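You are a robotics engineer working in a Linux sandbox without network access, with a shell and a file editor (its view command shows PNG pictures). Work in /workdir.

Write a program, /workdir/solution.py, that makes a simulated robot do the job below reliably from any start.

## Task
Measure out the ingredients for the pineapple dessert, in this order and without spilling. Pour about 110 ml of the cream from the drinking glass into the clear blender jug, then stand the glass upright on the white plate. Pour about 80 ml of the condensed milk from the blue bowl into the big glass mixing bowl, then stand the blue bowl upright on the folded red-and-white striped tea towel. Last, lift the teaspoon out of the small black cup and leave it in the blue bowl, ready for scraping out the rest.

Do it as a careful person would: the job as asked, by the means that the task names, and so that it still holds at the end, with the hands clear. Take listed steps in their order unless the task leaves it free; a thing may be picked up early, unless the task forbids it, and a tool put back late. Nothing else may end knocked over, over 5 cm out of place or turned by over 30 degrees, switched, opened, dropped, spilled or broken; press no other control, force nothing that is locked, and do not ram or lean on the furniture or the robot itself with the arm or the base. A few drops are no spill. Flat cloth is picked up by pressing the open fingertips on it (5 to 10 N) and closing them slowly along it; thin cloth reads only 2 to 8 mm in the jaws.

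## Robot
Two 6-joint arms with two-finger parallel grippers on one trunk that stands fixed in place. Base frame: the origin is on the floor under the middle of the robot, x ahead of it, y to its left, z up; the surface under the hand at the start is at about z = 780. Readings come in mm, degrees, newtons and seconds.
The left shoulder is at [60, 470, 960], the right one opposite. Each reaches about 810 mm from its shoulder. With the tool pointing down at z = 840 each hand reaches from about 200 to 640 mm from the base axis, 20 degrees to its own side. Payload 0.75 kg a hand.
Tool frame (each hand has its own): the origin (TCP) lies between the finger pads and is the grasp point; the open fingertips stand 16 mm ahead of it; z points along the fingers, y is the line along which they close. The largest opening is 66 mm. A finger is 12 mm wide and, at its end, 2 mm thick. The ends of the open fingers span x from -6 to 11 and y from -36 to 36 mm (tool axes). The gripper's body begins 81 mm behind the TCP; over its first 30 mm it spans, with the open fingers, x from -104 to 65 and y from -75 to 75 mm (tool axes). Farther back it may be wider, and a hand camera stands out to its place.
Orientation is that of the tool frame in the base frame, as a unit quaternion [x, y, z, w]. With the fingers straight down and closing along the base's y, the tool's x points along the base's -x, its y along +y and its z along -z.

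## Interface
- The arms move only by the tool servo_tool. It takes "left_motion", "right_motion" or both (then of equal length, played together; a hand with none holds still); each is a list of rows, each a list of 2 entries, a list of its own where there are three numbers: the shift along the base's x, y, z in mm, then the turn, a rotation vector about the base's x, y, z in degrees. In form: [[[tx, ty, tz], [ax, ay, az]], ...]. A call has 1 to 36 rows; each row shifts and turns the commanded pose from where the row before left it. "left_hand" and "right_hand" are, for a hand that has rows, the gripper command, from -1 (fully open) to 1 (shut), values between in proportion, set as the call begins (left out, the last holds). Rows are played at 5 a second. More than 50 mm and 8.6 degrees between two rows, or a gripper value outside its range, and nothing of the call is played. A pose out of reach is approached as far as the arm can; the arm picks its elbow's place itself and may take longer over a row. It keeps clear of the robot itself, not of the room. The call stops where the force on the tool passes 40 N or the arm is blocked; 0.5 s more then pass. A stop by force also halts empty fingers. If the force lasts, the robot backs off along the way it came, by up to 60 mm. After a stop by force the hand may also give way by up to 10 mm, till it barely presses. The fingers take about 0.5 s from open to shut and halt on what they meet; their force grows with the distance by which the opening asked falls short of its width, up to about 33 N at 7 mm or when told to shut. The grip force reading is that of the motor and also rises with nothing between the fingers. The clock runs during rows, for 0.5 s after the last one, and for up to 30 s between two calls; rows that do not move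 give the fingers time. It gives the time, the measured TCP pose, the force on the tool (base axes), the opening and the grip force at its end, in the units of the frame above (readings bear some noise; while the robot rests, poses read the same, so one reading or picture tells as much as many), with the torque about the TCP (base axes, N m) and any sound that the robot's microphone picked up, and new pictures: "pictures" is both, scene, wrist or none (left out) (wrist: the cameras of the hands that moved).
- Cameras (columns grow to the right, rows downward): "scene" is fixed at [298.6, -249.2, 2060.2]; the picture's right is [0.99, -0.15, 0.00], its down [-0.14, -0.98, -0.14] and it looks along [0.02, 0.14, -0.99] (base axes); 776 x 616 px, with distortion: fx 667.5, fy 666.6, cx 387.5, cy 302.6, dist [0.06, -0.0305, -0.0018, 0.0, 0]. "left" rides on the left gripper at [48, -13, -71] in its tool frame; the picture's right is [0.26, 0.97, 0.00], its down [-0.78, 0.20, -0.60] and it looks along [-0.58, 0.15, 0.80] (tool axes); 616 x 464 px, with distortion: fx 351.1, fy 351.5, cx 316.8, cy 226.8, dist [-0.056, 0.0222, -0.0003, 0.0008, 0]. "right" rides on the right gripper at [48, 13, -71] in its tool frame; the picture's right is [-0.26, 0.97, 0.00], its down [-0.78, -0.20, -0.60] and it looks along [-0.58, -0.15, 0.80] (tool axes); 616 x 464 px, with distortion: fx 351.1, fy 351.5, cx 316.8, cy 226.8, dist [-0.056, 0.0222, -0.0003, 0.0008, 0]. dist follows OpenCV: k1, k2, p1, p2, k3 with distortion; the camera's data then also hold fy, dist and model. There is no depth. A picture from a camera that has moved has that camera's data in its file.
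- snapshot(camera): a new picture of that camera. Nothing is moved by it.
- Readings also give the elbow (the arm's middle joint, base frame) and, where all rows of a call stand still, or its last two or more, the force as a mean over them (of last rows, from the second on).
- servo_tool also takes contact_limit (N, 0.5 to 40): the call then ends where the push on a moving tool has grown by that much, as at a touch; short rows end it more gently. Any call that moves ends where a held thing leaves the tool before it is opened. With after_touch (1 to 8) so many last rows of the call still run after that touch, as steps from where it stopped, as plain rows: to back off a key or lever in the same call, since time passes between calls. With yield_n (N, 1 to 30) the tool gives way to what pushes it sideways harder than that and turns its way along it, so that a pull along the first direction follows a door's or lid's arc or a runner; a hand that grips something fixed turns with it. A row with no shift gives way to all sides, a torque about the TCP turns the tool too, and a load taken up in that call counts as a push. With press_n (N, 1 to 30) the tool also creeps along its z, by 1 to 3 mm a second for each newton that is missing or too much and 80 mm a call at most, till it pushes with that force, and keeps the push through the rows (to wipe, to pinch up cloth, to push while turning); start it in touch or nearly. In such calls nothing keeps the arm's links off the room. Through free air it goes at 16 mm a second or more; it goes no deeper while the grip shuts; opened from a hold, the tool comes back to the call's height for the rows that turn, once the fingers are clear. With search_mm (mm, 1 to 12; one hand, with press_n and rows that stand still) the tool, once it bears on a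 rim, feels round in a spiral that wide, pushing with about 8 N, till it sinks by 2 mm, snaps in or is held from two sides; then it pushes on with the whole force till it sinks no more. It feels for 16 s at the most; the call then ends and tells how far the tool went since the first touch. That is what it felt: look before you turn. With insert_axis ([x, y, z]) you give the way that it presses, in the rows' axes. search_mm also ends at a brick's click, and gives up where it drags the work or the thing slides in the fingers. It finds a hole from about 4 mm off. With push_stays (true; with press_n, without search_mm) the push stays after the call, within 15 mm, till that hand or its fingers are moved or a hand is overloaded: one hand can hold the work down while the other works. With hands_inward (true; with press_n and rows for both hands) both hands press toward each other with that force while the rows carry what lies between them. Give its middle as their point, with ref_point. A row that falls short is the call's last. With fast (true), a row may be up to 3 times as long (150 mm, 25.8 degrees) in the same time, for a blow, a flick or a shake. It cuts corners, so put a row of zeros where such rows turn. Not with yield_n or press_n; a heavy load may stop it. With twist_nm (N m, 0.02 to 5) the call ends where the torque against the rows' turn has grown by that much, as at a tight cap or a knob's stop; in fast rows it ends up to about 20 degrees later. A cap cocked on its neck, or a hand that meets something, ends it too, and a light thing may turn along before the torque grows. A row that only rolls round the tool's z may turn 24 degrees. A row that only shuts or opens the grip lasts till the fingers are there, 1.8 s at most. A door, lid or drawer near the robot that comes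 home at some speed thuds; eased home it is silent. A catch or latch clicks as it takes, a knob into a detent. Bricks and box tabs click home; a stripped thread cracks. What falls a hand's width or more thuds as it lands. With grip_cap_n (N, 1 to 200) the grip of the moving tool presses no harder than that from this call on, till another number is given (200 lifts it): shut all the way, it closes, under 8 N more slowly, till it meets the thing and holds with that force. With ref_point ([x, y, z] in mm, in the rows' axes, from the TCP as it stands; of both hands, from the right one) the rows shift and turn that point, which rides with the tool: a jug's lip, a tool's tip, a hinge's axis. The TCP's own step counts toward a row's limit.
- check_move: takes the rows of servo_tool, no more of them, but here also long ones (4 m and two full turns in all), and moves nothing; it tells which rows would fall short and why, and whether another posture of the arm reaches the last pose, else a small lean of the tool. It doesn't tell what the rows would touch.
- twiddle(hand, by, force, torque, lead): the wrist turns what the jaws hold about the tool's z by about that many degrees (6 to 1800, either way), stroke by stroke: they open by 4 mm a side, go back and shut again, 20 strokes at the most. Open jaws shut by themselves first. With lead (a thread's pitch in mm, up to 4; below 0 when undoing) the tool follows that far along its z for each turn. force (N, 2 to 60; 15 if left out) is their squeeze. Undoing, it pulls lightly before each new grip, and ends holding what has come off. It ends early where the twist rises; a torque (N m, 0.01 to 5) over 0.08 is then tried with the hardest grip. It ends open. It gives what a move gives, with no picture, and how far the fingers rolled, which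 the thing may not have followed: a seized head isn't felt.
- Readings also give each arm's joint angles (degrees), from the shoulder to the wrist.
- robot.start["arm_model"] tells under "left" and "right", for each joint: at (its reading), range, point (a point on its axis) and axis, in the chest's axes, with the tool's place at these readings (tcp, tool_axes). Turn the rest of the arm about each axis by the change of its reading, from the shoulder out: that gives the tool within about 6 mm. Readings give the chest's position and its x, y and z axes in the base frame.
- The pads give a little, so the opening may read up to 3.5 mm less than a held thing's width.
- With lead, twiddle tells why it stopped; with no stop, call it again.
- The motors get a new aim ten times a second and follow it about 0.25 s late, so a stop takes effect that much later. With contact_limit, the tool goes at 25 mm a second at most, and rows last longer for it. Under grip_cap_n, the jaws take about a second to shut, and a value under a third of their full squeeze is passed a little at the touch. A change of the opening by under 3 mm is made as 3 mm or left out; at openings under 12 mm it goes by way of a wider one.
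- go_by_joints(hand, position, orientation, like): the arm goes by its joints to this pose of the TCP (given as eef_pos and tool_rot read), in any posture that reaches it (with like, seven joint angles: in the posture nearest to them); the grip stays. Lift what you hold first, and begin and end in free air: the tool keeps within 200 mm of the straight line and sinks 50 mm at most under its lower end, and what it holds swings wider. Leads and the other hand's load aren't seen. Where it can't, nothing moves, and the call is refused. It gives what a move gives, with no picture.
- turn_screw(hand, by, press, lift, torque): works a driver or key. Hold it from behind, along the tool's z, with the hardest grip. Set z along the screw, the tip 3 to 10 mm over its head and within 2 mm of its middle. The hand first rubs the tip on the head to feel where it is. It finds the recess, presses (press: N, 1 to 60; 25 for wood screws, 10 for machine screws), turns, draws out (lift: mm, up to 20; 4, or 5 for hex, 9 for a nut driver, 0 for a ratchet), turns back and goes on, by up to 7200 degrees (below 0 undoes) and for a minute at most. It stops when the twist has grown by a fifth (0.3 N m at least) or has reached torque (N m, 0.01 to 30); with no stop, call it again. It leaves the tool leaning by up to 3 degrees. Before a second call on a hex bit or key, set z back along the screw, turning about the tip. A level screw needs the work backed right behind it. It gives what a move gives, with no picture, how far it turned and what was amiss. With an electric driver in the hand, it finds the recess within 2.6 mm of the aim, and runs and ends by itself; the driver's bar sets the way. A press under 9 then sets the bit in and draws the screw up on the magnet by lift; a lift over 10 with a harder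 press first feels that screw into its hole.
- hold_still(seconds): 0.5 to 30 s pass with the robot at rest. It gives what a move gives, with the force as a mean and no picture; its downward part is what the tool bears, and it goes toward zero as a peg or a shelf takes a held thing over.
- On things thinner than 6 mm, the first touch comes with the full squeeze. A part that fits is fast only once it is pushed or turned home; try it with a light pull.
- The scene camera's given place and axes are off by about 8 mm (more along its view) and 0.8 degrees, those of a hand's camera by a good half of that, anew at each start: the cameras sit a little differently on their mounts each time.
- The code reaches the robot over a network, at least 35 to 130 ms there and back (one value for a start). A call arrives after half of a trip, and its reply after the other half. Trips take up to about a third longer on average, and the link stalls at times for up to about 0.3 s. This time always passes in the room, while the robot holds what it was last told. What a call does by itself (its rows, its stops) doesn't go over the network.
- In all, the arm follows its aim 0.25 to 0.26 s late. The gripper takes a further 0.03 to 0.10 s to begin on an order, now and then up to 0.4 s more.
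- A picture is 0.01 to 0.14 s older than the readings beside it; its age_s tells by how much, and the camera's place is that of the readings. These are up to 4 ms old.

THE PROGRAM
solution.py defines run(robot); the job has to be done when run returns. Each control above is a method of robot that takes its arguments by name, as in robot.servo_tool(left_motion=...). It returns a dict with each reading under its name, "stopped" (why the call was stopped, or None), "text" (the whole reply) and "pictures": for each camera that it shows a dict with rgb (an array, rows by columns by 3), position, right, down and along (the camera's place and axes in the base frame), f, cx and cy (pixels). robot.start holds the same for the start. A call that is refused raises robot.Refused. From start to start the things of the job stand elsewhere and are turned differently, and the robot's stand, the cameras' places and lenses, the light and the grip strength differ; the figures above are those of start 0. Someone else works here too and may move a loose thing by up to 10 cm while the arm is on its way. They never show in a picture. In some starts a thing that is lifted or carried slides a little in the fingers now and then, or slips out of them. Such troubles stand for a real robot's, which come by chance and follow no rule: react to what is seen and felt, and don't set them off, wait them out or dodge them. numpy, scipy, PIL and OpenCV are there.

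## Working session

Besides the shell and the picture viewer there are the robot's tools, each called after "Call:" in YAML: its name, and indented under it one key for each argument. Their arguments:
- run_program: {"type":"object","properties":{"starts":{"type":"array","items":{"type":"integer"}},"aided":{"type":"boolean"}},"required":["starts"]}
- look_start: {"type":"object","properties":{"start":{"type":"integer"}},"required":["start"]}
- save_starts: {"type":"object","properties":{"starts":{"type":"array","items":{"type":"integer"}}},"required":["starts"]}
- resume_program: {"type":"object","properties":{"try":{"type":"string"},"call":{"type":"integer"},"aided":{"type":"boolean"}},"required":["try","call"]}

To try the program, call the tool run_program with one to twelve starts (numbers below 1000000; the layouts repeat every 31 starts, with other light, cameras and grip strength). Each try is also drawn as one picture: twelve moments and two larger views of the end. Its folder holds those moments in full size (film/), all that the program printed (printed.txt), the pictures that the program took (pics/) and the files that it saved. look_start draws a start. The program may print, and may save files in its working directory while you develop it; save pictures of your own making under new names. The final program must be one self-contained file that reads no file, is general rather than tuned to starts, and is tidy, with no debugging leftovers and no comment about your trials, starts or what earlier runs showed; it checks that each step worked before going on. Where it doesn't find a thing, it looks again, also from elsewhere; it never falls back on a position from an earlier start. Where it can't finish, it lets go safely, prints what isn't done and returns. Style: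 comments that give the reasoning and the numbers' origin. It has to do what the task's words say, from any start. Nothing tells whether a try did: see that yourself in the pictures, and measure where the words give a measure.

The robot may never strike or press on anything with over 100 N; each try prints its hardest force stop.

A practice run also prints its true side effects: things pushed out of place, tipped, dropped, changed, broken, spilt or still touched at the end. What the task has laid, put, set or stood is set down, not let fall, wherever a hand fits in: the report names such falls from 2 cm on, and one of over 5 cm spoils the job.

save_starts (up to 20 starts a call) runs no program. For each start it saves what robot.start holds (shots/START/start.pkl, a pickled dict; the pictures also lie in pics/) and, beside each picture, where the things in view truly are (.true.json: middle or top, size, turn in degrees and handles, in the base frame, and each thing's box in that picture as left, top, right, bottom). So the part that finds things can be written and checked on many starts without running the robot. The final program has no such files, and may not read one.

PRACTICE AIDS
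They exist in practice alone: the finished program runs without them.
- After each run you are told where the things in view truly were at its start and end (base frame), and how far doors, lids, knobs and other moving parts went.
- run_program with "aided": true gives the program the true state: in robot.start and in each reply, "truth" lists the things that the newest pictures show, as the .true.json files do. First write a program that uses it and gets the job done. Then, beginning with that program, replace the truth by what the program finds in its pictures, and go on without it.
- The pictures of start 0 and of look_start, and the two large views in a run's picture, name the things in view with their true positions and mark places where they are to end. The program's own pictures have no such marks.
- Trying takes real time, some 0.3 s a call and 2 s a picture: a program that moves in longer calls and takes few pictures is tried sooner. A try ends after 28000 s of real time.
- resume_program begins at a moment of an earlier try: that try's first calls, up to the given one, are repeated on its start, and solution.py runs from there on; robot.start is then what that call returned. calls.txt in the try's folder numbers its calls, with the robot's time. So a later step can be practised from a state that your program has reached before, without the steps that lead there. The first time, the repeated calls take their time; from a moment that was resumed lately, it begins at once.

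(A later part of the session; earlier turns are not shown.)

```bash
cd /workdir/dev; sed -n 520,1100p final.py
```

```text
        r = self.inside(depth)
        chord = np.clip((r[0] - depth / np.tan(tilts / DEG)[:, None]) / r, -1, 1)
        kept = (r**2 * (np.arccos(chord) - chord * np.sqrt(1 - chord**2))).mean(1) * depth[-1] / 1000
        return np.interp(-volume, -self.gauge * kept, tilts)

    def shore(self, level, slope, a=AROUND):
        """The line where a surface with this level and this slope along x and y meets the wall."""
        depth = level
        for _ in range(5):
            depth = level - self.inside(depth) * (slope[0] * np.cos(a) + slope[1] * np.sin(a))
        return ring(self.inside(depth), -depth, a)

    def outline(self):
        """Points round the outside: at the rim, half way down and at the foot."""
        radii = np.linspace(self.rim + 1, self.foot, 3)
        return np.vstack([ring(radius, -self.height * s, AROUND[::8]) for s, radius in zip((0, 0.5, 1), radii)])

    def grip(self, back=0.0):
        """The tool's pose for the pinch, or drawn back from it up the wall.

        The hand leans 35 degrees along the wall, as its camera does, so that the camera looks down into the vessel.
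        """
        downward = pose(R=np.column_stack([Y, X, -Z]))
        on_wall = pose(-self.grip_radius * X) @ turn(Y, -self.flare) @ pose((back - self.grip_depth) * Z)
        return on_wall @ downward @ turn(Y, 35)


# The grips end short of the liquid, which stands 30 mm or more below the glass's rim and 22 mm below the bowl's.
CREAM = Vessel(
    GLASS, "right", receiver=JUG, millilitres=110, stand=PLATE, stand_z=789,
    rim=37.3, foot=35, depths=(0, 84), radii=(37.7, 33.3), gauge=1.0,
    clear=True, band=(37.6, 38.8), beside=(35, 41.5), rim_mix=(0.7, 0, -0.3), pool_mix=None, hue_step=0.25,
    look_from=175, grip_radius=35.5, grip_depth=10, flare=0, play=6, hinge=(0.6, 0, 0.8), least_overlap=13,
    yaws=range(-35, 41, 5), lip=-12, run_off=6, lead=-3,
)
MILK = Vessel(
    BOWL, "left", receiver=MIXING_BOWL, millilitres=80, stand=TOWEL, stand_z=798,
    rim=66.5, foot=42, depths=(0, 22.3, 33, 54), radii=(64, 55.4, 51, 40), gauge=1.07,
    clear=False, band=(65,), beside=(68,), rim_mix=(-1, 0, 1), pool_mix=(1, 0, -0.3), hue_step=0.8,
    look_from=230, grip_radius=64, grip_depth=13, flare=20, play=0.5, hinge=None, least_overlap=17,
    yaws=range(-90, 21, 5), lip=0, run_off=10, lead=-3,
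)


@dataclass
class Sighting:
    """A vessel's pose, its level and the vertical, with the shares of rim and shore in view that bear them out."""

    V: np.ndarray
    level: float
    up: np.ndarray
    rim_share: float
    pool_share: float

    # Glare and a background of like colour blot out up to half of a true outline; stray edges line up along less.
    @property
    def rim_seen(self):
        return self.rim_share > 0.42

    @property
    def pool_seen(self):
        return self.pool_share > 0.55


def seen_inside(vessel, camera, points):
    """Which of these points on the wall turn their inner side to the camera, at more than a grazing angle."""
    flare = (vessel.inside(-points[:, 2] - 2) - vessel.inside(2 - points[:, 2])) / 4
    to_camera = camera.T[:3, 3] - points
    inward = -(to_camera[:, :2] * points[:, :2]).sum(1) / norm(points[:, :2], axis=1)
    return (inward + flare * to_camera[:, 2]) / norm(to_camera, axis=1) > 0.06 + 0.4 * flare


def shades_at(camera, poses, points):
    """The shades at these points of a vessel, for each of these poses of it."""
    return camera.shades(points @ poses[:, :3, :3].transpose(0, 2, 1) + poses[:, None, :3, 3])


def rim_votes(vessel, camera, poses, a):
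    """For each pose and each angle round the rim: from -1 to 1, how much it looks like the rim there.

    The bowl's is bluer than what lies beside it. The glass's is darker or, where it catches the light, bluer.
    """

    def at(radius):
        light, blue, _ = shades_at(camera, poses, ring(radius, a=a))
        return blue - light * vessel.clear

    band, beside = (np.fmax.reduce([at(radius) for radius in radii]) for radii in (vessel.band, vessel.beside))
    return np.clip((band - beside) / 0.5, -1, 1)


def search_vessel(vessel, camera, V, up, about, spread, levels, doubt):
    """A coarse pose, level and vertical: the best of many guesses, redrawn round the leaders with ever less scatter.

    The guesses shift and turn V in the frame `about` by up to spread, lean the vertical by up to doubt degrees and,
    if a range of levels is given, cover that range.
    """

    def likeness(points):  # 1 for the pool's hue, falling to 0 for that of what lies round it
        blue = shades_at(camera, poses, points)[BLUE]
        return np.maximum(1 - np.abs(blue - hue) / vessel.hue_step, 0)

    if levels:
        middle = ring(np.linspace(3, 25, 6)[:, None], -levels[0]).reshape(-1, 3)
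        hue = np.nanmedian(shades_at(camera, V[None], middle)[BLUE])
    random, a = np.random.default_rng(0), AROUND[::3]
    x = random.uniform(-1, 1, (8000, 9))  # shift, turn, lean of the vertical and level, as shares of their ranges
    for scatter in (0.25, 0.17, 0.11, 0.07, 0.04, 0.02, 0):
        moves = np.tile(np.eye(4), (len(x), 1, 1))
        moves[:, :3, 3] = x[:, :3] * spread[:3]
        moves[:, :3, :3] = Rotation.from_rotvec(x[:, 3:6] * spread[3:], degrees=True).as_matrix()
        poses = about @ moves @ inv(about) @ V
        ups = up + x[:, 6:8] @ V[:3, :2].T * doubt / DEG
        level = np.interp(x[:, 8:], (-1, 1), levels or (0, 0))
        votes = np.nan_to_num(rim_votes(vessel, camera, poses, a))
        if levels:
            u = (ups[:, None] @ poses[:, :3, :3]).transpose(2, 0, 1)
            shore, margin = vessel.shore(level, -u[:2] / u[2], a), (0.02 + scatter / 2) * np.array([1, 1, 0])
            votes += np.nan_to_num(likeness(shore * (1 - margin)) - likeness(shore * (1 + margin))) / 2
        order = np.argsort(0.02 * (x[:, :8] ** 2).sum(1) - votes.mean(1))  # among equals, the nearest to V wins
        copies = (np.arange(2000) % 40 > 0)[:, None]  # each of the 50 leaders stays, with 39 scattered copies
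        x = np.repeat(x[order[:50]], 40, axis=0) + scatter * random.normal(size=(2000, 9)) * copies
    return poses[order[0]], level[order[0], 0], unit(ups[order[0]])


def fit_vessel(vessel, camera, V, level, coarse_up, up, standing):
    """Refine a coarse sighting: fit the rim and, if there is a level, the shore to the edges in the picture.

    The unknowns x are the vessel's shift (3) and tilt (2), the level, and the pool's slope in the vessel (2).
    """

    def placed(x):
        return V @ pose(x[:3]) @ turn([x[3], x[4], 0])

    def slope(x):
        return x[6:] / DEG * (not standing)

    def curves(x, a=AROUND):
        return [ring(vessel.rim, 0.0, a)] + ([vessel.shore(x[5], slope(x), a)] if level else [])

    def off_level(x, up):
        u = up @ placed(x)[:3, :3]
        return (u[:2] / u[2] + slope(x)) * DEG * bool(standing or level)

    def off_pads(x):  # the pads' middle plane lies 2.8 mm inside the rim's edge
        _, _, lean, aside = placed(x)[1]
        return (aside - vessel.rim * np.sqrt(1 - lean**2) + 2.8) / vessel.play * (not standing)

    def misfit(x):  # the edges in pixels, then 11 expectations in units of their likely errors
        eye = camera.seen_from(placed(x))
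        off_edges = [((eye.project(P) - found) * normals).sum(1) for P, (found, normals, _, _) in zip(curves(x), edges)]
        return np.concatenate(off_edges + [(x - guess) / 10, off_level(x, up) / (3 if standing else 2), [off_pads(x)]])

    x = np.r_[np.zeros(5), level, 0, 0]
    x[6:] = -off_level(x, coarse_up)
    guess = x.copy()
    pixels_per_mm = camera.f[0] / norm(V[:3, 3] - camera.T[:3, 3])
    looks = (vessel.rim_mix, vessel.clear), (vessel.pool_mix, False)  # only a clear rim shows its edge all round
    for span in np.maximum(np.array([1.5, 1, 0.7, 0.5]) * pixels_per_mm, 2):  # less than the wall is thick
        eye, edges = camera.seen_from(placed(x)), []
        for points, ahead, (mix, all_round) in zip(curves(x), curves(x, AROUND + 0.01), looks):
            uv, normals = eye.across(points, ahead)
            found, strength = find_edges(eye, uv, -normals, span, mix)
            in_view = np.isfinite(eye.colours(uv[None])[0, :, 0])
            in_view &= seen_inside(vessel, eye, points - 2 * Z) | all_round
            good = in_view & (strength > max(2.0, 0.2 * np.percentile(strength, 90)))
            edges.append((found, normals * good[:, None], good, in_view))
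        outlier = np.r_[[span / 4] * len(AROUND) * len(edges), [np.inf] * 11]
        x = solve(misfit, solve(misfit, x, 4 * outlier, 2), outlier)
    # A point bears the fit out if its edge lies within a pixel and, on the rim, has the rim's colour.
    _, _, good, in_view = map(np.array, zip(*edges))
    good &= np.abs(misfit(x)[:-11].reshape(len(edges), -1)) < 1
    good[0] &= rim_votes(vessel, camera, placed(x)[None], AROUND)[0] > 0.2
    shares = good.sum(1) / np.maximum(in_view.sum(1), len(AROUND) / 4)
    return Sighting(placed(x), x[5], unit(placed(x)[:3, :3] @ np.r_[-slope(x), 1]), *np.r_[shares, 0][:2])


def sight_vessel(vessel, camera, V, up, standing, levels=None):
    """Find a vessel expected at V and, if a range of levels is given, its level; all in the tool frame."""

    def found(V, about, spread, levels=None):
        doubt = 0 if standing else 4  # a load bends the arm by some degrees more than is read
        coarse = search_vessel(vessel, camera, V, up, about, spread, levels, doubt)
        return fit_vessel(vessel, camera, *coarse, up, standing)

    if not standing:  # it can slide between the pads and swivel about them, but hardly leave their plane
        return found(V, np.eye(4), (8, 4, 12, 5, 20, 5), levels)
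    # It may have been moved by 10 cm: search that far, as well as where it is expected.
    matches = [match(camera.seen_from(V), vessel.thing.pattern, z * Z, 130, 1) for z in range(-16, 17, 4)]
    centre, _ = max(matches, key=lambda pair: pair[1])
    seen = max((found(G, G, (10, 10, 16, 3, 3, 0)) for G in (V, V @ pose(centre))), key=lambda fit: fit.rim_share)
    return found(seen.V, seen.V, (1, 1, 2, 6, 6, 0), levels) if levels else seen


def squared(V):
    """A held vessel's pose in the tool frame, spun about its axis so that the fingers are at its -x."""
    x, y, _ = -inv(V)[:3, 3]
    return V @ turn(Z, np.arctan2(y, x) * DEG)


# ---------------------------------------------------------------------------------------------------------------------
# The teaspoon's shape and looks
# ---------------------------------------------------------------------------------------------------------------------

# The spoon's frame has its origin at the end of the handle, z along the handle toward the head, and x out of its upper
# face. It is 140 mm long and 30 mm wide. BELLY is the point that the head rests on, SPOON the part beyond the fingers.
BELLY = np.array([-12, 0, 135])
SPOON = np.array([(0, 0, 50), (0, 0, 75), (0, 0, 100), (-5, 15, 120), (-5, -15, 120), BELLY])


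def spoon_pose(belly, bearing, slope):
    """The spoon with its handle pointing along the heading `bearing` and rising by `slope`."""
    return upright(belly, bearing) @ turn(Y, -slope) @ pose(R=np.column_stack([Z, Y, -X])) @ pose(-BELLY)


def handle_outline(margin=0.0):
    """Points up one edge of the handle, round its end and down the other edge."""
    z, a = np.arange(4.0, 61, 3), np.linspace(-1.2, 1.2, 9)
    half = np.interp(z, (4, 12, 22, 35, 50, 64), (4.25, 4.35, 4.25, 3.95, 3.3, 2.4)) + margin  # half its width
    y, z = np.r_[-half[::-1], half[0] * np.sin(a), half], np.r_[z[::-1], 4 - (4 + margin) * np.cos(a), z]
    return np.column_stack([np.interp(z, (0, 16, 26, 50, 64), (0, -2.5, -2.4, -0.5, 0)), y, z])  # the end curls up


def swung(S, bearing):
    """The spoon turned about the vertical through the end of its handle."""
    return stepped(S, 0, bearing * Z)


def find_spoon(camera, poses, reach, step):
    """The best of these poses, shifted level by up to reach, after its score: steel is bluer than the wood round it."""
    n = int(reach / step)
    shifts = step * np.mgrid[-n : n + 1, -n : n + 1, :1].reshape(3, -1).T[:, None]
    outer = handle_outline(3.5)[::2]
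    inner = np.maximum(outer * [1, 0, 1], (-9, 0, 4))  # the matching points on the handle's middle line
    best = (-1, poses[0])
    for S in poses:
        on, off = (camera.shades(apply(S, points) + shifts)[BLUE] for points in (inner, outer))
        votes = np.nan_to_num(np.clip((on - off) / 0.3, -1, 1))
        score = np.minimum(votes, votes[:, ::-1]).mean(1)  # both sides have to agree
        best = max(best, (score.max(), pose(shifts[score.argmax(), 0]) @ S), key=lambda pair: pair[0])
    return best


def fit_spoon(camera, S):
    """Fit the handle's outline to its edges; its width in the picture gives its distance."""
    points = handle_outline()
    ahead = points + np.gradient(points, axis=0) / 100

    def placed(x):
        return pose(x[:3]) @ swung(S, x[3])

    def misfit(x):  # the edges in pixels, then the change from S, which is within about 5 mm and 5 degrees
        return np.r_[((camera.seen_from(placed(x)).project(points) - found) * weights).sum(1), x / 5]

    x = np.zeros(4)
    for span in (12, 6, 3, 2):
        uv, normals = camera.seen_from(placed(x)).across(points, ahead)
        normals *= np.sign(((uv - uv.mean(0)) * normals).sum())  # outward
        found, strength = find_edges(camera, uv, normals, span, (-1, 0, 1))
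        weights = normals * (strength > 3)[:, None]
        x = solve(misfit, x, np.r_[[span / 2] * len(points), [np.inf] * 4])
    return placed(x)


def crosses_rim(camera):
    """Whether something breaks the blue rim for 4 degrees, as the handle does; the camera is in the bowl's frame."""
    blue = camera.shades(ring(np.array([[62], [64], [66]]), a=np.arange(360) / DEG))[BLUE].max(0)
    return ndimage.minimum_filter1d(blue < 0.4 * np.nanmedian(blue), 4, mode="wrap").any()


# ---------------------------------------------------------------------------------------------------------------------
# A hand
# ---------------------------------------------------------------------------------------------------------------------

SIGHT = unit(np.array([0, -0.27, 1]))  # in a hand camera's axes: the line of sight that just clears the fingertips


class Hand:
    """One arm with its gripper and camera.

    aim is the pose last commanded and reading the pose that the motors report; under load the soft joints leave the
    two a few cm apart. lean turns the reading into the fingers' true direction.
    """

    def __init__(self, robot, side):
        self.robot, self.side = robot, side
        self.held = None  # points on what the fingers hold, in the tool frame
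        self.lean = np.eye(4)
        self.note(robot.start)
        self.aim = self.reading
        self.mount = fit_mount(side, Camera(robot.start["pictures"][side]), self.width)

    def note(self, reply):
        """Take the readings from a reply, and raise if it tells of a stop or a lost load."""
< truncated 10 characters >tation = Rotation.from_quat(reply[self.side + "_tool_rot"]).as_matrix()
        self.reading = pose(reply[self.side + "_eef_pos"], rotation)
        self.width = reply[self.side + "_width"]
        self.push = reply[self.side + "_ft_force"][2]
        stopped = reply.get("stopped") or ""
        if stopped:
            self.aim = self.reading
        # Empty jaws shut to 0; the thinnest thing held, the bowl's wall, reads 3 mm.
        if self.held is not None and (self.width < 1 or "left the tool" in stopped):
            self.held = None
            raise Dropped(f"the load slipped out of the {self.side} hand")
        if stopped:
            raise Trouble(f"the {self.side} arm stopped: {stopped}")

    @property
    def at(self):
        """The best guess of the fingers' pose."""
        return self.reading @ self.lean

    @property
    def up(self):
        """The vertical, in the tool frame."""
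        return self.at[2, :3]

    def level_by(self, up):
        """Take the vertical from a liquid's surface. The readings are 2 to 6 degrees off, so 9 is a misreading."""
        if angle(up, self.reading[2, :3]) < 9:
            self.lean = turn_onto(up, self.reading[2, :3])

    def play(self, aims, opening=None, still=0):
        """Command these poses, five a second, then rest for `still` rows."""
        steps = [self.aim]
        for aim in aims:
            start = steps[-1]
            shift, rotation = step_between(start, aim)
            n = int(max(norm(shift) / 45, norm(rotation) / 8)) + 1  # a row may be 50 mm and 8.6 degrees
            steps += [stepped(start, shift * (k + 1) / n, rotation * (k + 1) / n) for k in range(n)]
        steps += steps[-1:] * still
        for first in range(0, len(steps) - 1, 36):  # a call may have 36 rows
            part = steps[first : first + 37]
            order = {self.side + "_motion": [np.array(step_between(a, b)).tolist() for a, b in zip(part, part[1:])]}
            if opening is not None:
                order[self.side + "_hand"] = 1 - 2 * opening / WIDE
            reply = self.robot.servo_tool(**order)
            self.aim = part[-1]
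            self.note(reply)
            if "out of reach" in reply["text"]:  # the rest of the rows has not been played
                self.aim = self.reading
                return

    def follow(self, poses, **options):
        """Take the fingers through these poses, aiming beyond them by the present sag."""
        shift, rotation = step_between(self.at, self.aim @ self.lean)
        # A lag beyond what the load can explain comes from a contact and must not wind up.
        shift, rotation = unit(shift) * min(norm(shift), 40), unit(rotation) * min(norm(rotation), 9)
        aims = [stepped(T, shift, rotation) @ inv(self.lean) for T in poses]
        self.play(line(self.aim, aims[0], 35) + aims[1:], **options)

    def trace(self, poses, **options):
        """Like follow, but without a jump at the outset: the distance from the first pose fades out on the way."""
        shift, rotation = step_between(poses[0], self.at)
        left = 1 - eased(len(poses) - 1)
        self.follow([stepped(T, shift * s, rotation * s) for T, s in zip(poses[1:], left)], **options)

    def reach(self, goal, pace, within, **options):
        """Go straight to goal at pace mm a row, and correct until within so many mm and half as many degrees."""
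        for _ in range(4):
            self.follow(line(self.at, goal, pace), still=1, **options)
            shift, rotation = step_between(self.at, goal)
            if norm(shift) < within and norm(rotation) < within / 2:
                break

    def arrive(self, goal, pace, within):
        """Like reach, before pouring or letting go: to fall short by more than friction explains is a trouble."""
        self.reach(goal, pace, within)
        shift, rotation = step_between(self.at, goal)
        if norm(shift) > within + 12 or norm(rotation) > within / 2 + 6:
            raise Trouble(f"the {self.side} hand falls short of its goal")

    def view(self, T, target, distance):
        """The pose, turned like T, that shows target from this distance, just above the fingertips in the picture."""
        return pose(target - T[:3, :3] @ apply(self.mount, distance * SIGHT), T[:3, :3])

    def close_in(self, T, grip, sight, name):
        """Bring the open fingers round the thing at T in stages, looking again at each; returns its last pose.

        grip(back) is the tool's pose in the thing's frame, that far short of the grip.
        sight(T) gives the thing's pose from a new picture.
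        """
        # A stage is repeated while the miss is more than enough. One beyond the slack, which shrinks with each look,
        # means that the thing has moved. Sideways, half open jaws have only 12 mm to spare once they are astride.
        for back, enough, slack, sideways in ((55, 18, 35, 35), (30, 12, 25, 12), (0, 3, 15, 12)):
            for share in (1, 0.8, 0.6):
                self.reach(T @ grip(back), 20, 5 if back > 30 else 2, opening=HALF_OPEN)
                T = sight(T)
                miss = (inv(self.at) @ T @ grip(back))[:3, 3]
                if norm(miss) > share * slack or abs(miss[1]) > share * sideways:
                    raise Trouble(f"the {name} is no longer where it was")
                if norm(miss) < enough:
                    break
        return T

    def shut_on(self, name, outline):
        self.play([], opening=0, still=6)  # the fingers need 0.5 s and may begin 0.5 s late
        if self.width < 1.5:
            raise Trouble(f"the fingers missed the {name}")
        self.held = outline

    def lower_until_borne(self, depth):
        """Sink in steps of 2.5 mm, by depth at most, until something takes the weight; then ease off."""
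        heights, pushes = [], []
        for _ in range(int(depth / 2.5)):
            self.play([raised(self.aim, -2.5)], still=1)
            heights.append(self.reading[2, 3])
            pushes.append(self.push)
            # Friction shows as a steady push, so only a rise counts. A contact adds 1 N a mm with the arm stretched
            # and 5 N a mm with it folded. A soft one shows first in that the hand, once the joints have come unstuck,
            # sinks by less than half the steps.
            stalled = len(heights) > 3 and heights[-4] - heights[-1] < 3.5 < heights[0] - heights[-1]
            if self.push > min(pushes[-6:]) + (4 if stalled else 10):
                self.play([raised(self.aim, 3)], still=1)
                return

    def release(self):
        """Open in two stages, so that a finger inside a vessel does not shove it."""
        self.held = None
        for opening in (20, HALF_OPEN):
            if self.width < opening - 3:
                self.play([], opening=opening, still=3)

    def wait(self, seconds):
        self.note(self.robot.hold_still(seconds=seconds))

    def look(self):
        """A picture from the hand's camera, placed in the tool frame, without the fingers."""
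        camera = Camera(self.robot.snapshot(camera=self.side)["pictures"][self.side]).placed(self.mount)
        camera.hide(finger_outlines(camera, self.width))
        return camera

    def bulk(self, T):
        """Centres and radii of balls that cover arm, hand and load with the tool at T."""
        balls = hand_balls(self.width)
        elbow = elbow_at(self.side, joints(self.side, T))
        arm = np.vstack([np.linspace(apply(T, -WRIST * Z), elbow, 8), np.linspace(elbow, SHOULDERS[self.side], 8)])
        load = np.empty((0, 3)) if self.held is None else apply(T, self.held)
        return np.vstack([apply(T, balls[:, :3]), arm, load]), np.r_[balls[:, 3], [45] * len(arm), [12] * len(load)]


# ---------------------------------------------------------------------------------------------------------------------
# The room
# ---------------------------------------------------------------------------------------------------------------------

WORKTOP = (0, 0, 5000, 0, TABLE)  # as an obstacle


class Room:
    """Where the things stand, and ways for the hands among them."""

    def __init__(self, robot):
        self.robot = robot
        self.hands = {side: Hand(robot, side) for side in SHOULDERS}
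        self.places = {}  # the middle of each thing's top
        self.handle = 0.0  # heading of the jug's handle
        self.scene_error = np.zeros(3)

    def scene(self):
        """A picture from the fixed camera, without the arms, what they hold and 10 mm round them."""
        camera = Camera(self.robot.snapshot(camera="scene")["pictures"]["scene"]).seen_from(pose(self.scene_error))
        for hand in self.hands.values():
            balls = zip(*hand.bulk(hand.at))
            camera.hide([camera.project(centre + ring(radius + 10, a=AROUND[::8])) for centre, radius in balls])
        return camera

    def correct(self, error):
        """The fixed camera's pose is off, by cm at the worktop; shift it and all it has shown to agree with a hand."""
        self.scene_error = self.scene_error + error
        self.places = {thing: place - error for thing, place in self.places.items()}

    def spot(self, camera, things, in_view=0.8):
        """Note where the picture shows these things, and return those that it does not show."""
        missing = []
        for thing in things:
            if thing in self.places:  # it can have been moved by 10 cm
                centre, reach = self.places[thing], 130
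            else:  # all of the worktop that the arms reach
                centre, reach = np.array([460, -60, thing.top]), (340, 580)
            patterns = filter(None, (thing.pattern, thing.filled))
            place, score = max((match(camera, p, centre, reach, in_view) for p in patterns), key=lambda pair: pair[1])
            if score < 0.5:  # three votes in four have to be for it
                missing.append(thing)
                continue
            self.places[thing] = place
            if thing is JUG and in_view >= 0.8:
                self.handle = jug_handle(camera, place)
        return missing

    def has_moved(self, thing):
        """Whether the fixed camera shows the thing farther from its place than a partial view can explain."""
        place = self.places[thing]
        self.spot(self.scene(), [thing], thing.in_view)
        return norm(self.places[thing] - place) > 15

    def views(self):
        """Pictures to search: the fixed camera's first, then with an arm elsewhere and through that arm's camera."""
        yield self.scene()
        if all(hand.held is None for hand in self.hands.values()):
            for bearing, hand in product((0, -35, 60), self.hands.values()):
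                self.park(hand, bearing)
                cameras = self.scene(), hand.look().seen_from(inv(hand.at))
                self.park(hand)
                yield from cameras

    def survey(self, things):
        """Look until all these things are found."""
        for camera in self.views():
            things = self.spot(camera, things)
            if not things:
                return
        raise Unseen("cannot find the " + ", the ".join(thing.name for thing in things))

    def obstacles(self, *left_out):
        """Upright cylinders (x, y, radius, foot, top)."""
        solids = [WORKTOP, (-1820, 0, 2000, 0, 835)]  # the second is the robot's stand, which reaches to x = 180
        for thing, place in self.places.items():
            if thing in left_out:
                continue
            solids += [(*place[:2], radius, foot, top + place[2] - thing.top) for radius, foot, top in thing.solids]
            if thing is JUG:
                for out, foot in ((108, 880), (85, 860), (-70, 950)):  # its handle in two pieces, and its spout
                    solids.append((*(place + out * heading(self.handle))[:2], 16, foot, JUG.top))
        return solids

    def travel(self, hand, goal):
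        """Take an empty hand to goal: up, over with all joints turning evenly, and down, by the way with most room."""
        start, goal = hand.aim, goal @ inv(hand.lean)
        ways = []
        for rise, fall in product((0, 50, 100, 160), repeat=2):
            A, B = raised(start, rise), raised(goal, fall)
            if all(joint_room(hand.side, [T]) > 0 for T, height in ((A, rise), (B, fall)) if height):
                way = line(start, A, 35) + swing(hand.side, A, B) + line(B, goal, 35)
                # The first 30 mm are left out, as the hand may begin close to what it has just let go.
                onward = [T for T in way if norm(step_between(start, T)[0]) > 30] + [goal]
                clear = clearance(hand.side, onward, self.obstacles(), WIDE)
                ways.append((min(clear, 60) - (rise + fall) / 20, clear, way))
        _, clear, way = max(ways, key=lambda option: option[0])
        if clear < 0:
            raise Trouble(f"no free way for the {hand.side} hand")
        hand.play(way, opening=WIDE, still=1)

    def carry(self, hand, goal, obstacles):
        """Take a loaded hand to goal in straight lines, which keep it level: up, over and down."""
        start = hand.at
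        low, high = sorted((start, goal), key=lambda T: T[2, 3])

        def corners(aside, turned, extra):  # straight above the lower end may be out of reach
            over_low = stepped(low, aside, turned * step_between(low, high)[1])
            tops = [raised(T, high[2, 3] + extra - T[2, 3]) for T in (over_low, high)]
            return (tops if low is start else tops[::-1]) + [goal]

        def merit_of(option):  # a detour has to pay for itself in room
            ends = corners(*option)
            way = [T for A, B in zip([start] + ends, ends) for T in line(A, B, 45)]
            return merit(hand.side, way[1:], obstacles, hand.width, hand.held) - norm(option[0]) / 30 - option[2] / 20

        asides = [np.zeros(3)] + [r * heading(a) for r in (40, 90) for a in range(0, 360, 45)]
        for corner in corners(*max(product(asides, (0, 0.5), (0, 40, 100)), key=merit_of)):
            if norm(np.r_[step_between(hand.at, corner)]) > 12:
                hand.reach(corner, 16, 12)  # 80 mm/s, eased in and out, hardly stirs a liquid

    def park(self, hand, bearing=35):
        """Fold the arm up, well above the jug's height and turned outward, off the things."""
        outward = 1 if hand.side == "left" else -1
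        self.travel(hand, tool_at(hand.side, [bearing * outward, -15, 95, 0, 100, 0]))

    def withdraw(self, hand):
        """Let go and rise out of whatever the fingers are in, then park."""
        hand.release()
        hand.reach(raised(hand.at, 70), 10, 15)
        self.park(hand)


# ---------------------------------------------------------------------------------------------------------------------
# The steps of the job
# ---------------------------------------------------------------------------------------------------------------------


class Portion:
```

```bash
cd /workdir/dev; sed -n 1100,1669p final.py
```

```text
class Portion:
    """Pours the measure out of a vessel and stands the vessel in its place.

    Both vessels are wider than the jaws open, so they are pinched by the wall and poured over the far side.
    """

    def __init__(self, room, vessel):
        self.room, self.vessel, self.thing = room, vessel, vessel.thing
        self.hand = room.hands[vessel.side]
        self.in_hand = inv(vessel.grip())  # the vessel's pose in the tool frame
        self.home = None  # where it was taken from
        self.level = None
        self.keep = None  # ml that are to stay in the vessel
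        self.lead = vessel.lead
        self.tipped = False  # whether it has been poured from since the level was read
        self.fell = False  # whether it has slipped out of the fingers since then

    @property
    def short(self):
        """Millilitres still to be poured."""
        return self.vessel.volume(self.level) - self.keep

    @property
    def poured(self):
        """Whether what is missing is less than a further stage may be off: 2 degrees of the glass, 0.7 of the bowl."""
        return self.short < 0.075 * self.vessel.millilitres

    @property
    def brim_tilt(self):
        """The tilt at which the liquid reaches the lip."""
        return self.vessel.tilt_keeping(self.vessel.volume(self.level))

    @property
    def levels(self):
        """Where to look for the level: a narrow range keeps other round edges from passing for it."""
        if not self.level:
            return 15, 50  # it holds more than the measure, and is not brimful
        sunk = 45 if self.tipped or self.fell else 4  # the whole measure is 30 mm in the glass
        return self.level - 4, min(self.level + sunk, self.vessel.depths[-1] - 3)

    @property
    def held_at(self):
        return self.hand.at @ self.in_hand

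    def best_yaw(self, poses_at, purpose, *left_out, needed=3):
        """The vessel's yaw that gives the hand most margin in the poses that poses_at(yaw) lists."""
        obstacles = self.room.obstacles(self.thing, *left_out)

        def merit_of(yaw):
            return merit(self.hand.side, poses_at(yaw), obstacles, HALF_OPEN)

        return best_of(self.vessel.yaws, merit_of, f"{purpose} the {self.thing.name}", needed)

    # -- The standing vessel --

    def view_of(self, V, distance):
        """The tool's pose for a look into the vessel."""
        T = V @ self.vessel.grip()
        if not self.vessel.flare:  # only from straight above is all of a steep wall in view
            T = turn_onto((T @ self.hand.mount)[:3, :3] @ SIGHT, -Z) @ T
        return self.hand.view(T, V[:3, 3], distance)

    def handling(self, V):
        """The poses that the hand takes at a standing vessel: gripping, about to grip, lifting and looking."""
        grip = self.vessel.grip
        return [V @ grip(), V @ grip(55), raised(V @ grip(), 150), self.view_of(V, self.vessel.look_from)]

    def facing(self, needed=-np.inf):
        """The standing vessel's pose, spun so that its -x is the best side for the fingers. A look needs no room."""
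        place = self.room.places[self.thing]
        return upright(place, self.best_yaw(lambda yaw: self.handling(upright(place, yaw)), "grip", needed=needed))

    def sight_standing(self, V, levels=None):
        """Look at the vessel expected at V; returns its pose and the sighting."""
        hand = self.hand
        seen = sight_vessel(self.vessel, hand.look(), inv(hand.at) @ V, hand.up, True, levels)
        if not seen.rim_seen:
            raise Unseen(f"cannot make out the {self.thing.name}")
        if seen.pool_seen:
            hand.level_by(seen.up)
        self.room.places[self.thing] = apply(hand.at, seen.V[:3, 3])
        return upright(self.room.places[self.thing], yaw_of(V)), seen

    def inspect(self):
        """Find the vessel from well above; then read its level from close up until two readings agree."""
        known = [] if self.tipped or self.fell or not self.level else [self.level]
        for higher, aside in ((0, 0), (30, 25), (-15, -25)):  # from another place, glare and shadow fall elsewhere
            with suppress(Unseen):
                V = self.facing()
                self.room.travel(self.hand, self.view_of(pose(aside * Y) @ V, 290 + higher))
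                V, _ = self.sight_standing(V)
                readings = [np.inf]
                for _ in range(4):
                    self.hand.reach(self.view_of(V, self.vessel.look_from + higher), 30, 6)
                    V, seen = self.sight_standing(V, self.levels)
                    if seen.pool_seen:
                        readings.append(seen.level)
                        if abs(readings[-1] - readings[-2]) < 0.6:
                            self.level, self.tipped = np.mean(readings[-2:] + 2 * known), False
                            return
                if known:  # cream hardly shows against the white plate, and none has left since the last reading
                    return
            self.room.park(self.hand)
            self.room.spot(self.room.scene(), [self.thing])
        raise Trouble(f"cannot read the level in the {self.thing.name}")

    def locate(self):
        """Inspect the vessel, and learn from it how far the fixed camera is off."""
        room, thing = self.room, self.thing
        for _ in range(4):
            place = room.places[thing]
            self.inspect()
            error, room.places[thing] = (place - room.places[thing]) * [1, 1, 0], place
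            if norm(error) < 15:
                room.correct(error)
                return
            # A large difference may also mean that the vessel has been moved: it counts only if it has not.
            room.park(self.hand)
            room.survey([thing])
            if norm(room.places[thing] - place) < 6:
                room.correct(error)
        raise Trouble(f"the cameras disagree about the {thing.name}")

    def pick(self):
        hand, vessel, V = self.hand, self.vessel, self.facing(needed=3)
        self.room.travel(hand, self.view_of(V, vessel.look_from))
        V = hand.close_in(V, vessel.grip, lambda V: self.sight_standing(V)[0], self.thing.name)
        self.home, self.in_hand = V[:3, 3], inv(vessel.grip())
        hand.shut_on(self.thing.name, apply(self.in_hand, vessel.outline()))
        # The vessel settles in the fingers as they take its weight: see how, and right it.
        self.bring(raised(V, 35), 8, 12)
        self.check_hold()
        self.bring(raised(V, 40), 8, 8)

    # -- The held vessel --

    def bring(self, V, pace, within):
        self.hand.arrive(V @ inv(self.in_hand), pace, within)

    def carry(self, V):
        self.room.carry(self.hand, V @ inv(self.in_hand), self.room.obstacles(self.thing))

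    def check_hold(self):
        """See how the vessel hangs in the fingers now; returns the level."""
        vessel, hand, sightings = self.vessel, self.hand, []
        V, obstacles = upright(self.held_at[:3, 3], yaw_of(self.held_at)), self.room.obstacles(self.thing)
        for shift, seconds in ((None, 5), (-35 * X, 5), (35 * Y, 12), (-35 * Y, 20)):
            if shift is not None:  # look again, against another background if there is room
                aside = raised(V @ pose(shift), 10)
                free = merit(hand.side, [aside @ inv(self.in_hand)], obstacles, hand.width, hand.held) > 8
                self.bring(aside if free else V, 4, 8)
            hand.wait(seconds)  # for the liquid to calm down and run off the wall
            seen = sight_vessel(vessel, hand.look(), self.in_hand, hand.up, False, self.levels)
            if seen.rim_seen and seen.pool_seen:
                sightings.append(seen)
            # An edge behind the glass can only make the pool look too wide, and so too high: after pouring from the
            # glass, take the lower of two readings.
            if len(sightings) == (2 if self.tipped and vessel.clear else 1):
                break
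        if not sightings:
            raise Unseen(f"cannot see how the {self.thing.name} hangs")
        seen = max(sightings, key=lambda seen: seen.level)
        self.in_hand = squared(seen.V)
        hand.held = apply(self.in_hand, vessel.outline())
        return seen.level

    def check_overlap(self):
        """A vessel that has slid is put down and gripped afresh; the fingertips stand 16 mm ahead of the TCP."""
        if -apply(inv(self.in_hand), 16 * Z)[2] < self.vessel.least_overlap:
            raise Trouble(f"the {self.thing.name} has slid too far out of the fingers")

    def uncovering(self, target):
        """The nearest pose of the held vessel that leaves the fixed camera a free view of target."""
        hand, obstacles = self.hand, self.room.obstacles(self.thing)
        V, place = upright(self.held_at[:3, 3], yaw_of(self.held_at)), self.room.places[target]
        eye = np.array(self.room.robot.start["pictures"]["scene"]["position"])

        def merit_of(shift):
            T = pose(shift) @ V @ inv(self.in_hand)
            centres, radii = hand.bulk(T)
            scale = (eye[2] - place[2]) / (eye[2] - centres[:, 2])  # casts each ball down to the target's height
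            free = (norm(eye + (centres - eye) * scale[:, None] - place, axis=1) - radii * scale).min() - target.radius
            return min(merit(hand.side, [T], obstacles, hand.width, hand.held), 30, free + 10) - norm(shift) / 30

        shifts = [r * heading(a) + h * Z for r in range(90, 291, 50) for a in range(0, 360, 30) for h in (0, 70)]
        return pose(best_of(shifts, merit_of, f"uncover the {target.name}")) @ V

    def hover(self, target, plan):
        """Carry the vessel to the pose that plan() gives, and see that target is still below; returns the pose."""
        room = self.room
        # The glass is left out: it is either in the hand or on the plate, where its pattern does not show.
        room.spot(room.scene(), [thing for thing in room.places if thing not in (self.thing, GLASS)])
        for _ in range(4):
            place, goal = room.places[target], plan()
            self.carry(goal)
            hidden = room.spot(room.scene(), [target], target.in_view)
            if hidden:
                self.carry(self.uncovering(target))
                room.survey([target])
            if norm(room.places[target] - place) < 10:
                self.carry(goal)
                return goal
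        raise Trouble(f"the {target.name} does not stay in place")

    # -- Pouring --

    def pouring_pose(self, yaw, tilt):
        """The lip 5 mm short of the receiver's middle, and the vessel's lowest point 32 mm over its rim.

        That leaves 1 cm if the hand is 2 cm lower than it reads.
        """
        vessel = self.vessel
        V = turn(Z, yaw + vessel.lip) @ turn(Y, tilt) @ pose(-vessel.rim * X) @ turn(Z, -vessel.lip)
        lowest = apply(V, vessel.outline())[:, 2].min()
        return pose(self.room.places[vessel.receiver] - 5 * heading(yaw + vessel.lip) + (32 - lowest) * Z) @ V

    def plan_pouring(self):
        """The upright pose over the receiver from which the whole tilt has most margin."""
        tilts = np.linspace(0, self.vessel.tilt_keeping(self.keep) - self.lead, 6)
        yaw = self.best_yaw(lambda yaw: [self.pouring_pose(yaw, tilt) @ inv(self.in_hand) for tilt in tilts], "tilt")
        return self.pouring_pose(yaw, 0)

    def rocked(self, otherwise):
        """The tilted vessel's pose in the tool frame; otherwise, if the picture does not tell.

        Flat pads bear on the glass's tight curve along little more than a line. Its weight rocks it back about that
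        line, by up to 10 degrees or 40 ml, and the rim shows how far.
        """
        vessel = self.vessel
        if vessel.hinge is None:
            return otherwise
        camera = self.hand.look()
        poses = np.array([turn(vessel.hinge, degrees) @ self.in_hand for degrees in np.arange(-16, 6, 0.25)])
        # Whatever lies behind it, the rim is darker than what shows just inside its edge.
        inside, band = (shades_at(camera, poses, ring(vessel.rim + out))[LIGHT] for out in (-1, 0.7))
        votes = np.clip((inside - band) / 0.2, -1, 1)
        score = np.nansum(votes, 1) / max(np.isfinite(votes).sum(1).max(), 1)
        score = ndimage.gaussian_filter1d(score, 4)  # evens out its flat top
        return poses[score.argmax()] if score.max() > 0.2 else otherwise

    def tip(self, yaw, tilt):
        """Tilt about the lip, let the liquid run off and right the vessel; returns the tilt read."""
        vessel, hand = self.vessel, self.hand

        def sweep(start, end, pace, lift=0):  # pace in degrees a row
            shares = np.r_[0, eased(int(abs(end - start) / pace * np.pi / 2) + 1)]
            way = [raised(self.pouring_pose(yaw, start + (end - start) * s), lift * s) for s in shares]
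            hand.trace([V @ inv(self.in_hand) for V in way], still=1)

        # Briskly while nothing can run yet, then at 5 degrees a second, and the last 2 degrees by feedback.
        dry = min(self.brim_tilt, tilt) - 8
        self.bring(self.pouring_pose(yaw, 0), 8, 4)
        sweep(0, dry, 3)
        self.bring(self.pouring_pose(yaw, dry), 6, 4)
        sweep(dry, tilt - 2, 1)
        in_hand = self.in_hand
        for _ in range(6):
            in_hand = self.rocked(in_hand)
            V = hand.at @ in_hand
            rest = min(tilt - angle(V[:3, 2], Z), 4)  # one picture alone is not trusted for more
            if rest < 0.15:
                break
            lip, axis = pose(apply(V, vessel.rim * heading(vessel.lip))), unit(np.cross(Z, V[:3, 2]))
            shares = eased(max(3, int(rest * np.pi / 2)))
            hand.follow([lip @ turn(axis, rest * s) @ inv(lip) @ hand.at for s in shares], still=2)
        hand.wait(vessel.run_off)
        reached = angle((hand.at @ in_hand)[:3, 2], Z)
        sweep(tilt, 0, 3, lift=15)  # the joints' friction makes the hand lag low as it rises
        self.bring(self.pouring_pose(yaw, 0), 8, 4)
        return reached

    def pour(self):
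        """Pour in stages, since too much cannot be taken back; each stage calibrates the tilt of the next."""
        vessel, final, extra = self.vessel, self.vessel.tilt_keeping(self.keep), 0
        self.check_overlap()
        self.hover(vessel.receiver, self.plan_pouring)
        self.check_hold()
        # A degree is about 4 ml of cream or 9 ml of milk. The first stage stays back by the 3.5 degrees that the tilt
        # may be misread, and a later one by a quarter of the way that is left, or by what it may still be off.
        for doubt in (3.5, 1.2, 0.3, 0, 0, 0):
            if self.poured:
                break
            self.check_overlap()
            if self.room.has_moved(vessel.receiver):
                self.hover(vessel.receiver, self.plan_pouring)
            before, yaw = self.short, yaw_of(self.plan_pouring())  # it may have swivelled in the fingers
            reserve = np.clip((final - self.brim_tilt) / 4, doubt, 3.5)
            self.tipped = True
            reached = self.tip(yaw, final - reserve - self.lead + extra)
            self.hand.wait(24)  # the film on the wall looks like the pool until it has run down
            self.level = self.check_hold()
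            if self.short > before + 8:  # it is put down, and read at rest
                raise Trouble(f"the level in the {self.thing.name} seems to have risen")
            self.tipped = False
            if self.short < before - 3:
                # A lag may be a slide's and not come again, so it is made up 2 degrees at a time. More than 10
                # degrees, which arm and lip can explain, would be a misreading.
                self.lead, extra = np.clip(self.brim_tilt - reached, max(self.lead - 2, -10), 10), 0
            else:  # nothing to speak of has run, so the level tells nothing: go farther by what 8 ml take
                extra += vessel.tilt_keeping(self.keep - 8) - final

    # -- Setting down --

    def plan_standing(self, place):
        """The vessel's pose 60 mm over where it is to stand with its rim at place."""

        def poses_at(yaw):
            V = upright(place, yaw)
            return [raised(V, height) @ inv(self.in_hand) for height in (0, 60)] + self.handling(V)

        return raised(upright(place, self.best_yaw(poses_at, "set down", self.vessel.stand)), 60)

    def set_down(self, above):
        """From the pose `above` down until the vessel stands; then let go and rise along the wall."""
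        hand, grip = self.hand, self.vessel.grip
        with suppress(Unseen):  # the last sighting will do, as the surface is found by touch
            self.check_hold()
        self.bring(raised(above, -40), 8, 3)  # 20 mm short, for the readings' error
        hand.lower_until_borne(55)
        self.room.places[self.thing] = self.held_at[:3, 3]
        hand.release()
        hand.reach(hand.at @ inv(grip()) @ grip(60), 10, 12)

    def stand(self):
        vessel = self.vessel

        def plan():
            return self.plan_standing(np.r_[self.room.places[vessel.stand][:2], vessel.stand_z + vessel.height])

        self.set_down(self.hover(vessel.stand, plan))

    def on_stand(self):
        """Whether the vessel is within 35 mm of its stand's middle, which keeps all of its foot on the flat part."""
        room, stand = self.room, self.vessel.stand
        room.park(self.hand)
        camera = room.scene()
        camera.hide([camera.project(room.places[self.thing] + self.vessel.outline())])
        room.spot(camera, [stand], 0.3)
        return norm((room.places[self.thing] - room.places[stand])[:2]) < 35

    # -- The whole step --

    def take_stock(self):
        """Read the level of the standing vessel; the first reading sets how much is to stay in it."""
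        vessel = self.vessel
        if self.keep is None:
            self.room.survey([self.thing, vessel.receiver, vessel.stand])
            self.locate()
            self.keep = vessel.volume(self.level) - vessel.millilitres
        else:
            short, splashed = self.short, self.fell and not self.tipped
            self.inspect()
            if splashed:  # what has left the vessel in a fall is not in the receiver
                self.keep -= max(short - self.short, 0)
        self.fell = False

    def recover(self):
        """After any trouble: put the vessel back if it is still held, and clear the hand."""
        if self.hand.held is not None:
            above = self.plan_standing(self.home)
            self.carry(above)
            self.set_down(above)
        self.room.withdraw(self.hand)
        self.room.spot(self.room.scene(), [self.thing])

    def run(self):
        """Every attempt begins with a look at the standing vessel, which also checks the attempt before it."""
        vessel, troubled = self.vessel, False
        for _ in range(ATTEMPTS):
            try:
                if troubled:
                    self.recover()
                troubled = False
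                self.take_stock()
                if self.short < vessel.millilitres / 8 and self.on_stand():  # "about" is taken as within an eighth
                    print(f"Poured {vessel.millilitres - self.short:.0f} ml from the {self.thing.name}.")
                    return
                self.pick()
                if not self.poured:
                    self.pour()
                self.stand()
            except Trouble as trouble:
                print(f"Trying again: {trouble}.")
                troubled = True
                if isinstance(trouble, Dropped):  # it has landed somewhere below; the cameras tell where
                    self.fell, self.room.places[self.thing] = True, np.r_[self.held_at[:2, 3], self.thing.top]
        raise Trouble(f"too many attempts with the {self.thing.name}")


class Teaspoon:
    """Lifts the teaspoon out of the cup and leaves it in the blue bowl, with the hand that placed the bowl."""

    def __init__(self, room, bowl):
        self.room, self.bowl, self.hand = room, bowl, bowl.hand

    def obstacles(self):
        """As the room's, but the cup without the room kept for the spoon."""
        return self.room.obstacles(CUP) + [(*self.room.places[CUP][:2], *CUP.solids[0])]

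    def find(self, left_at):
        """The spoon's pose: leaning in the cup or, if it has left the fingers over left_at, lying near there."""
        self.room.survey([CUP])
        self.room.spot(self.room.scene(), [PAN, MIXING_BOWL, JUG])
        # In the cup it leans at 40 degrees, with its belly 16 mm beyond the middle and 51 mm below the rim.
        cup = self.room.places[CUP]
        leaning = [spoon_pose(cup - 16 * heading(b) - 51 * Z, b, 40) for b in range(0, 360, 4)]
        for camera in self.room.views():
            score, S = find_spoon(camera, leaning, 12, 2)
            if score < 0.6 and left_at is not None:
                camera.hide([camera.project(self.room.places[TOWEL] + ring(90))])  # a white stripe looks like a handle
                lying = [spoon_pose(left_at - 70 * heading(b), b, -4) for b in range(0, 360, 6)]
                score, S = find_spoon(camera, lying, 200, 3)
            if score >= 0.6:  # four votes in five
                return S
        raise Unseen("cannot find the teaspoon")

    def sight(self, S, reach=20):
        """The pose of the spoon expected at S, from the hand's camera."""
        camera = self.hand.look().seen_from(inv(self.hand.at))
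        score, S = find_spoon(camera, [swung(S, b) for b in range(-12, 13, 4)], reach, 1.5)
        if score < 0.55:
            raise Unseen("cannot make out the teaspoon")
        return fit_spoon(camera, S)

    def pick(self, S):
        """Pinch the handle by its edges and draw the spoon out; returns its pose in the tool frame."""
        hand, lying, obstacles = self.hand, S[2, 3] < TABLE + 30, self.obstacles()
        if lying:  # from above; the fingers stop short and then feel for the worktop, so that is no obstacle
            obstacles.remove(WORKTOP)
            angles = product(range(60, 121, 15), (0, 180))
            grips = [pose(35 * Z) @ turn(Y, -pitch) @ turn(Z, flip) @ pose(-22 * Z) for pitch, flip in angles]
        else:  # steeper than the handle to clear the mixing bowl, and rolled about it where reach is short
            angles = product(range(20, 41, 5), range(-20, 21, 10))
            grips = [pose((-2, 0, 17)) @ turn(Z, roll) @ turn(Y, -pitch) for pitch, roll in angles]
        out = 80 * Z - 30 * S[:3, 2] * [1, 1, 0]  # up and a little back, so that the head leaves the cup's far wall

        def view(G):  # as steep as the grip: seen more nearly end-on, the handle looks like a piece of the cup's rim
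            return hand.view(S @ G, apply(S, 20 * Z), 170)

        def merit_of(G):  # other things being equal, the grip that is squarest to the handle
            poses = [view(G), S @ G @ pose(-55 * Z), S @ G, pose(out) @ S @ G]
            askew = abs(G[2, 2]) if lying else 2 * abs(G[0, 1]) + abs(G[0, 2])
            return merit(hand.side, poses, obstacles, HALF_OPEN) - 10 * askew

        G = best_of(grips, merit_of, "grip the teaspoon")
        self.room.travel(hand, view(G))
        S = hand.close_in(self.sight(S, 60), lambda back: G @ pose(-back * Z), self.sight, "teaspoon")
        if lying:
            hand.lower_until_borne(25)
        in_hand = inv(hand.at) @ S
        hand.shut_on("teaspoon", apply(in_hand, SPOON))
        hand.reach(pose(out) @ hand.at, 10, 10)
        return in_hand

    def sight_bowl(self):
        """Note where the bowl stands now, and return the picture in the bowl's frame."""
        hand, camera = self.hand, self.hand.look()
        seen = sight_vessel(MILK, camera, inv(hand.at) @ pose(self.room.places[BOWL]), hand.up, True)
        if not seen.rim_seen:
            raise Unseen("cannot make out the blue bowl")
        self.room.places[BOWL] = apply(hand.at, seen.V[:3, 3])
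        return camera.seen_from(seen.V)

    def lay(self, in_hand):
        """Lay the head on the bowl's floor and the handle on its rim."""
        hand, room = self.hand, self.room

        def laid(bearing, slope):
            # The belly 3 mm over the floor and 13 mm beyond its middle; at 28 degrees the handle just clears the rim.
            return spoon_pose(room.places[BOWL] - 13 * heading(bearing) - 51 * Z, bearing, slope) @ inv(in_hand)

        def merit_of(option):  # the flatter the spoon, the less it drops; no joint should go a long way round
            # Where the bowl seems to stand higher or lower than the towel, that is the readings' error.
            T = raised(laid(*option), MILK.stand_z + MILK.height - room.places[BOWL][2])
            margin = merit(hand.side, [raised(T, 75), T, T @ pose(-50 * Z)], room.obstacles(BOWL, TOWEL), 50)
            turning = np.abs(joints(hand.side, T) - joints(hand.side, hand.at)).max()
            beyond = max(-joint_room(hand.side, line(hand.at, raised(T, 75), 45)), 0)  # past a limit, on the way
            return margin - (option[1] - 28) - max(turning - 90, 0) / 2 - 3 * beyond

        option = None
        for _ in range(3):  # until the hand's camera finds the bowl below
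            place = room.places[BOWL]
            if option is None or merit_of(option) < 10:
                option = best_of(product(range(0, 360, 10), (28, 32, 36)), merit_of, "lay down the teaspoon")
            room.carry(hand, raised(laid(*option), 75), self.obstacles())  # the head 24 mm over the rim
            self.sight_bowl()
            if norm(room.places[BOWL] - place) < 25:
                break
        for height in (40, 12):
            hand.reach(raised(laid(*option), height), 10, 4)
            with suppress(Unseen):  # close up, only a part of the rim is in the picture
                self.sight_bowl()
        hand.arrive(laid(*option), 6, 4)
        hand.release()
        hand.play([], opening=50, still=2)  # room for the handle to roll as it settles
        hand.reach(raised(hand.at @ pose(-50 * Z), 25), 10, 15)

    def in_bowl(self):
        self.room.travel(self.hand, self.bowl.view_of(self.bowl.facing(), MILK.look_from))
        return crosses_rim(self.sight_bowl())

    def recover(self):
        """After any trouble: get clear, with the spoon if it is still held."""
        if self.hand.held is None:
            self.room.withdraw(self.hand)
        else:
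            self.hand.reach(raised(self.hand.at, 40), 10, 15)
            self.room.spot(self.room.scene(), [BOWL], BOWL.in_view)

    def run(self):
        """Once the spoon has left the fingers, every attempt begins with a look whether it lies in the bowl."""
        hand, left_at, troubled = self.hand, None, False
        for _ in range(ATTEMPTS):
            try:
                if troubled:
                    self.recover()
                troubled = False
                if hand.held is None:
                    done = left_at is not None and self.in_bowl()
                    self.room.park(hand)
                    if done:
                        return
                    in_hand = self.pick(self.find(left_at))
                self.lay(in_hand)
                left_at = np.r_[hand.at[:2, 3], TABLE]
            except Trouble as trouble:
                print(f"Trying again: {trouble}.")
                troubled = True
                if isinstance(trouble, Dropped):
                    left_at = np.r_[hand.at[:2, 3], TABLE]
        raise Trouble("too many attempts with the teaspoon")


def let_go(room, step):
    """Put back what is held or, failing that, set it on whatever is below; then clear the hand."""
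    hand = step.hand
    with suppress(Trouble):
        step.recover()
    if hand.held is not None:
        with suppress(Trouble):
            for height in (20, -20):  # the joints' friction has to be turned round before a touch can be felt
                hand.reach(raised(hand.at, height), 6, 10)
            hand.lower_until_borne(350)  # from over the jug down to the worktop
        with suppress(Trouble):
            room.withdraw(hand)


def run(robot):
    room = Room(robot)
    milk = Portion(room, MILK)
    steps = [
        (Portion(room, CREAM), "pouring the cream into the jug and standing the glass on the plate"),
        (milk, "pouring the condensed milk into the mixing bowl and standing the blue bowl on the towel"),
        (Teaspoon(room, milk), "leaving the teaspoon in the blue bowl"),
    ]
    try:
        for hand in room.hands.values():
            room.park(hand)
        room.survey([GLASS, JUG, PLATE, BOWL, MIXING_BOWL, TOWEL, CUP])
        room.spot(room.scene(), [PAN])
        while steps:
            steps[0][0].run()
            steps.pop(0)
        print("Done.")
    except (Trouble, robot.Refused) as trouble:
        print(f"Stopped: {trouble}.")
        with suppress(robot.Refused):
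            let_go(room, steps[0][0])
        for _, description in steps:
            print(f"Not done: {description}.")
```

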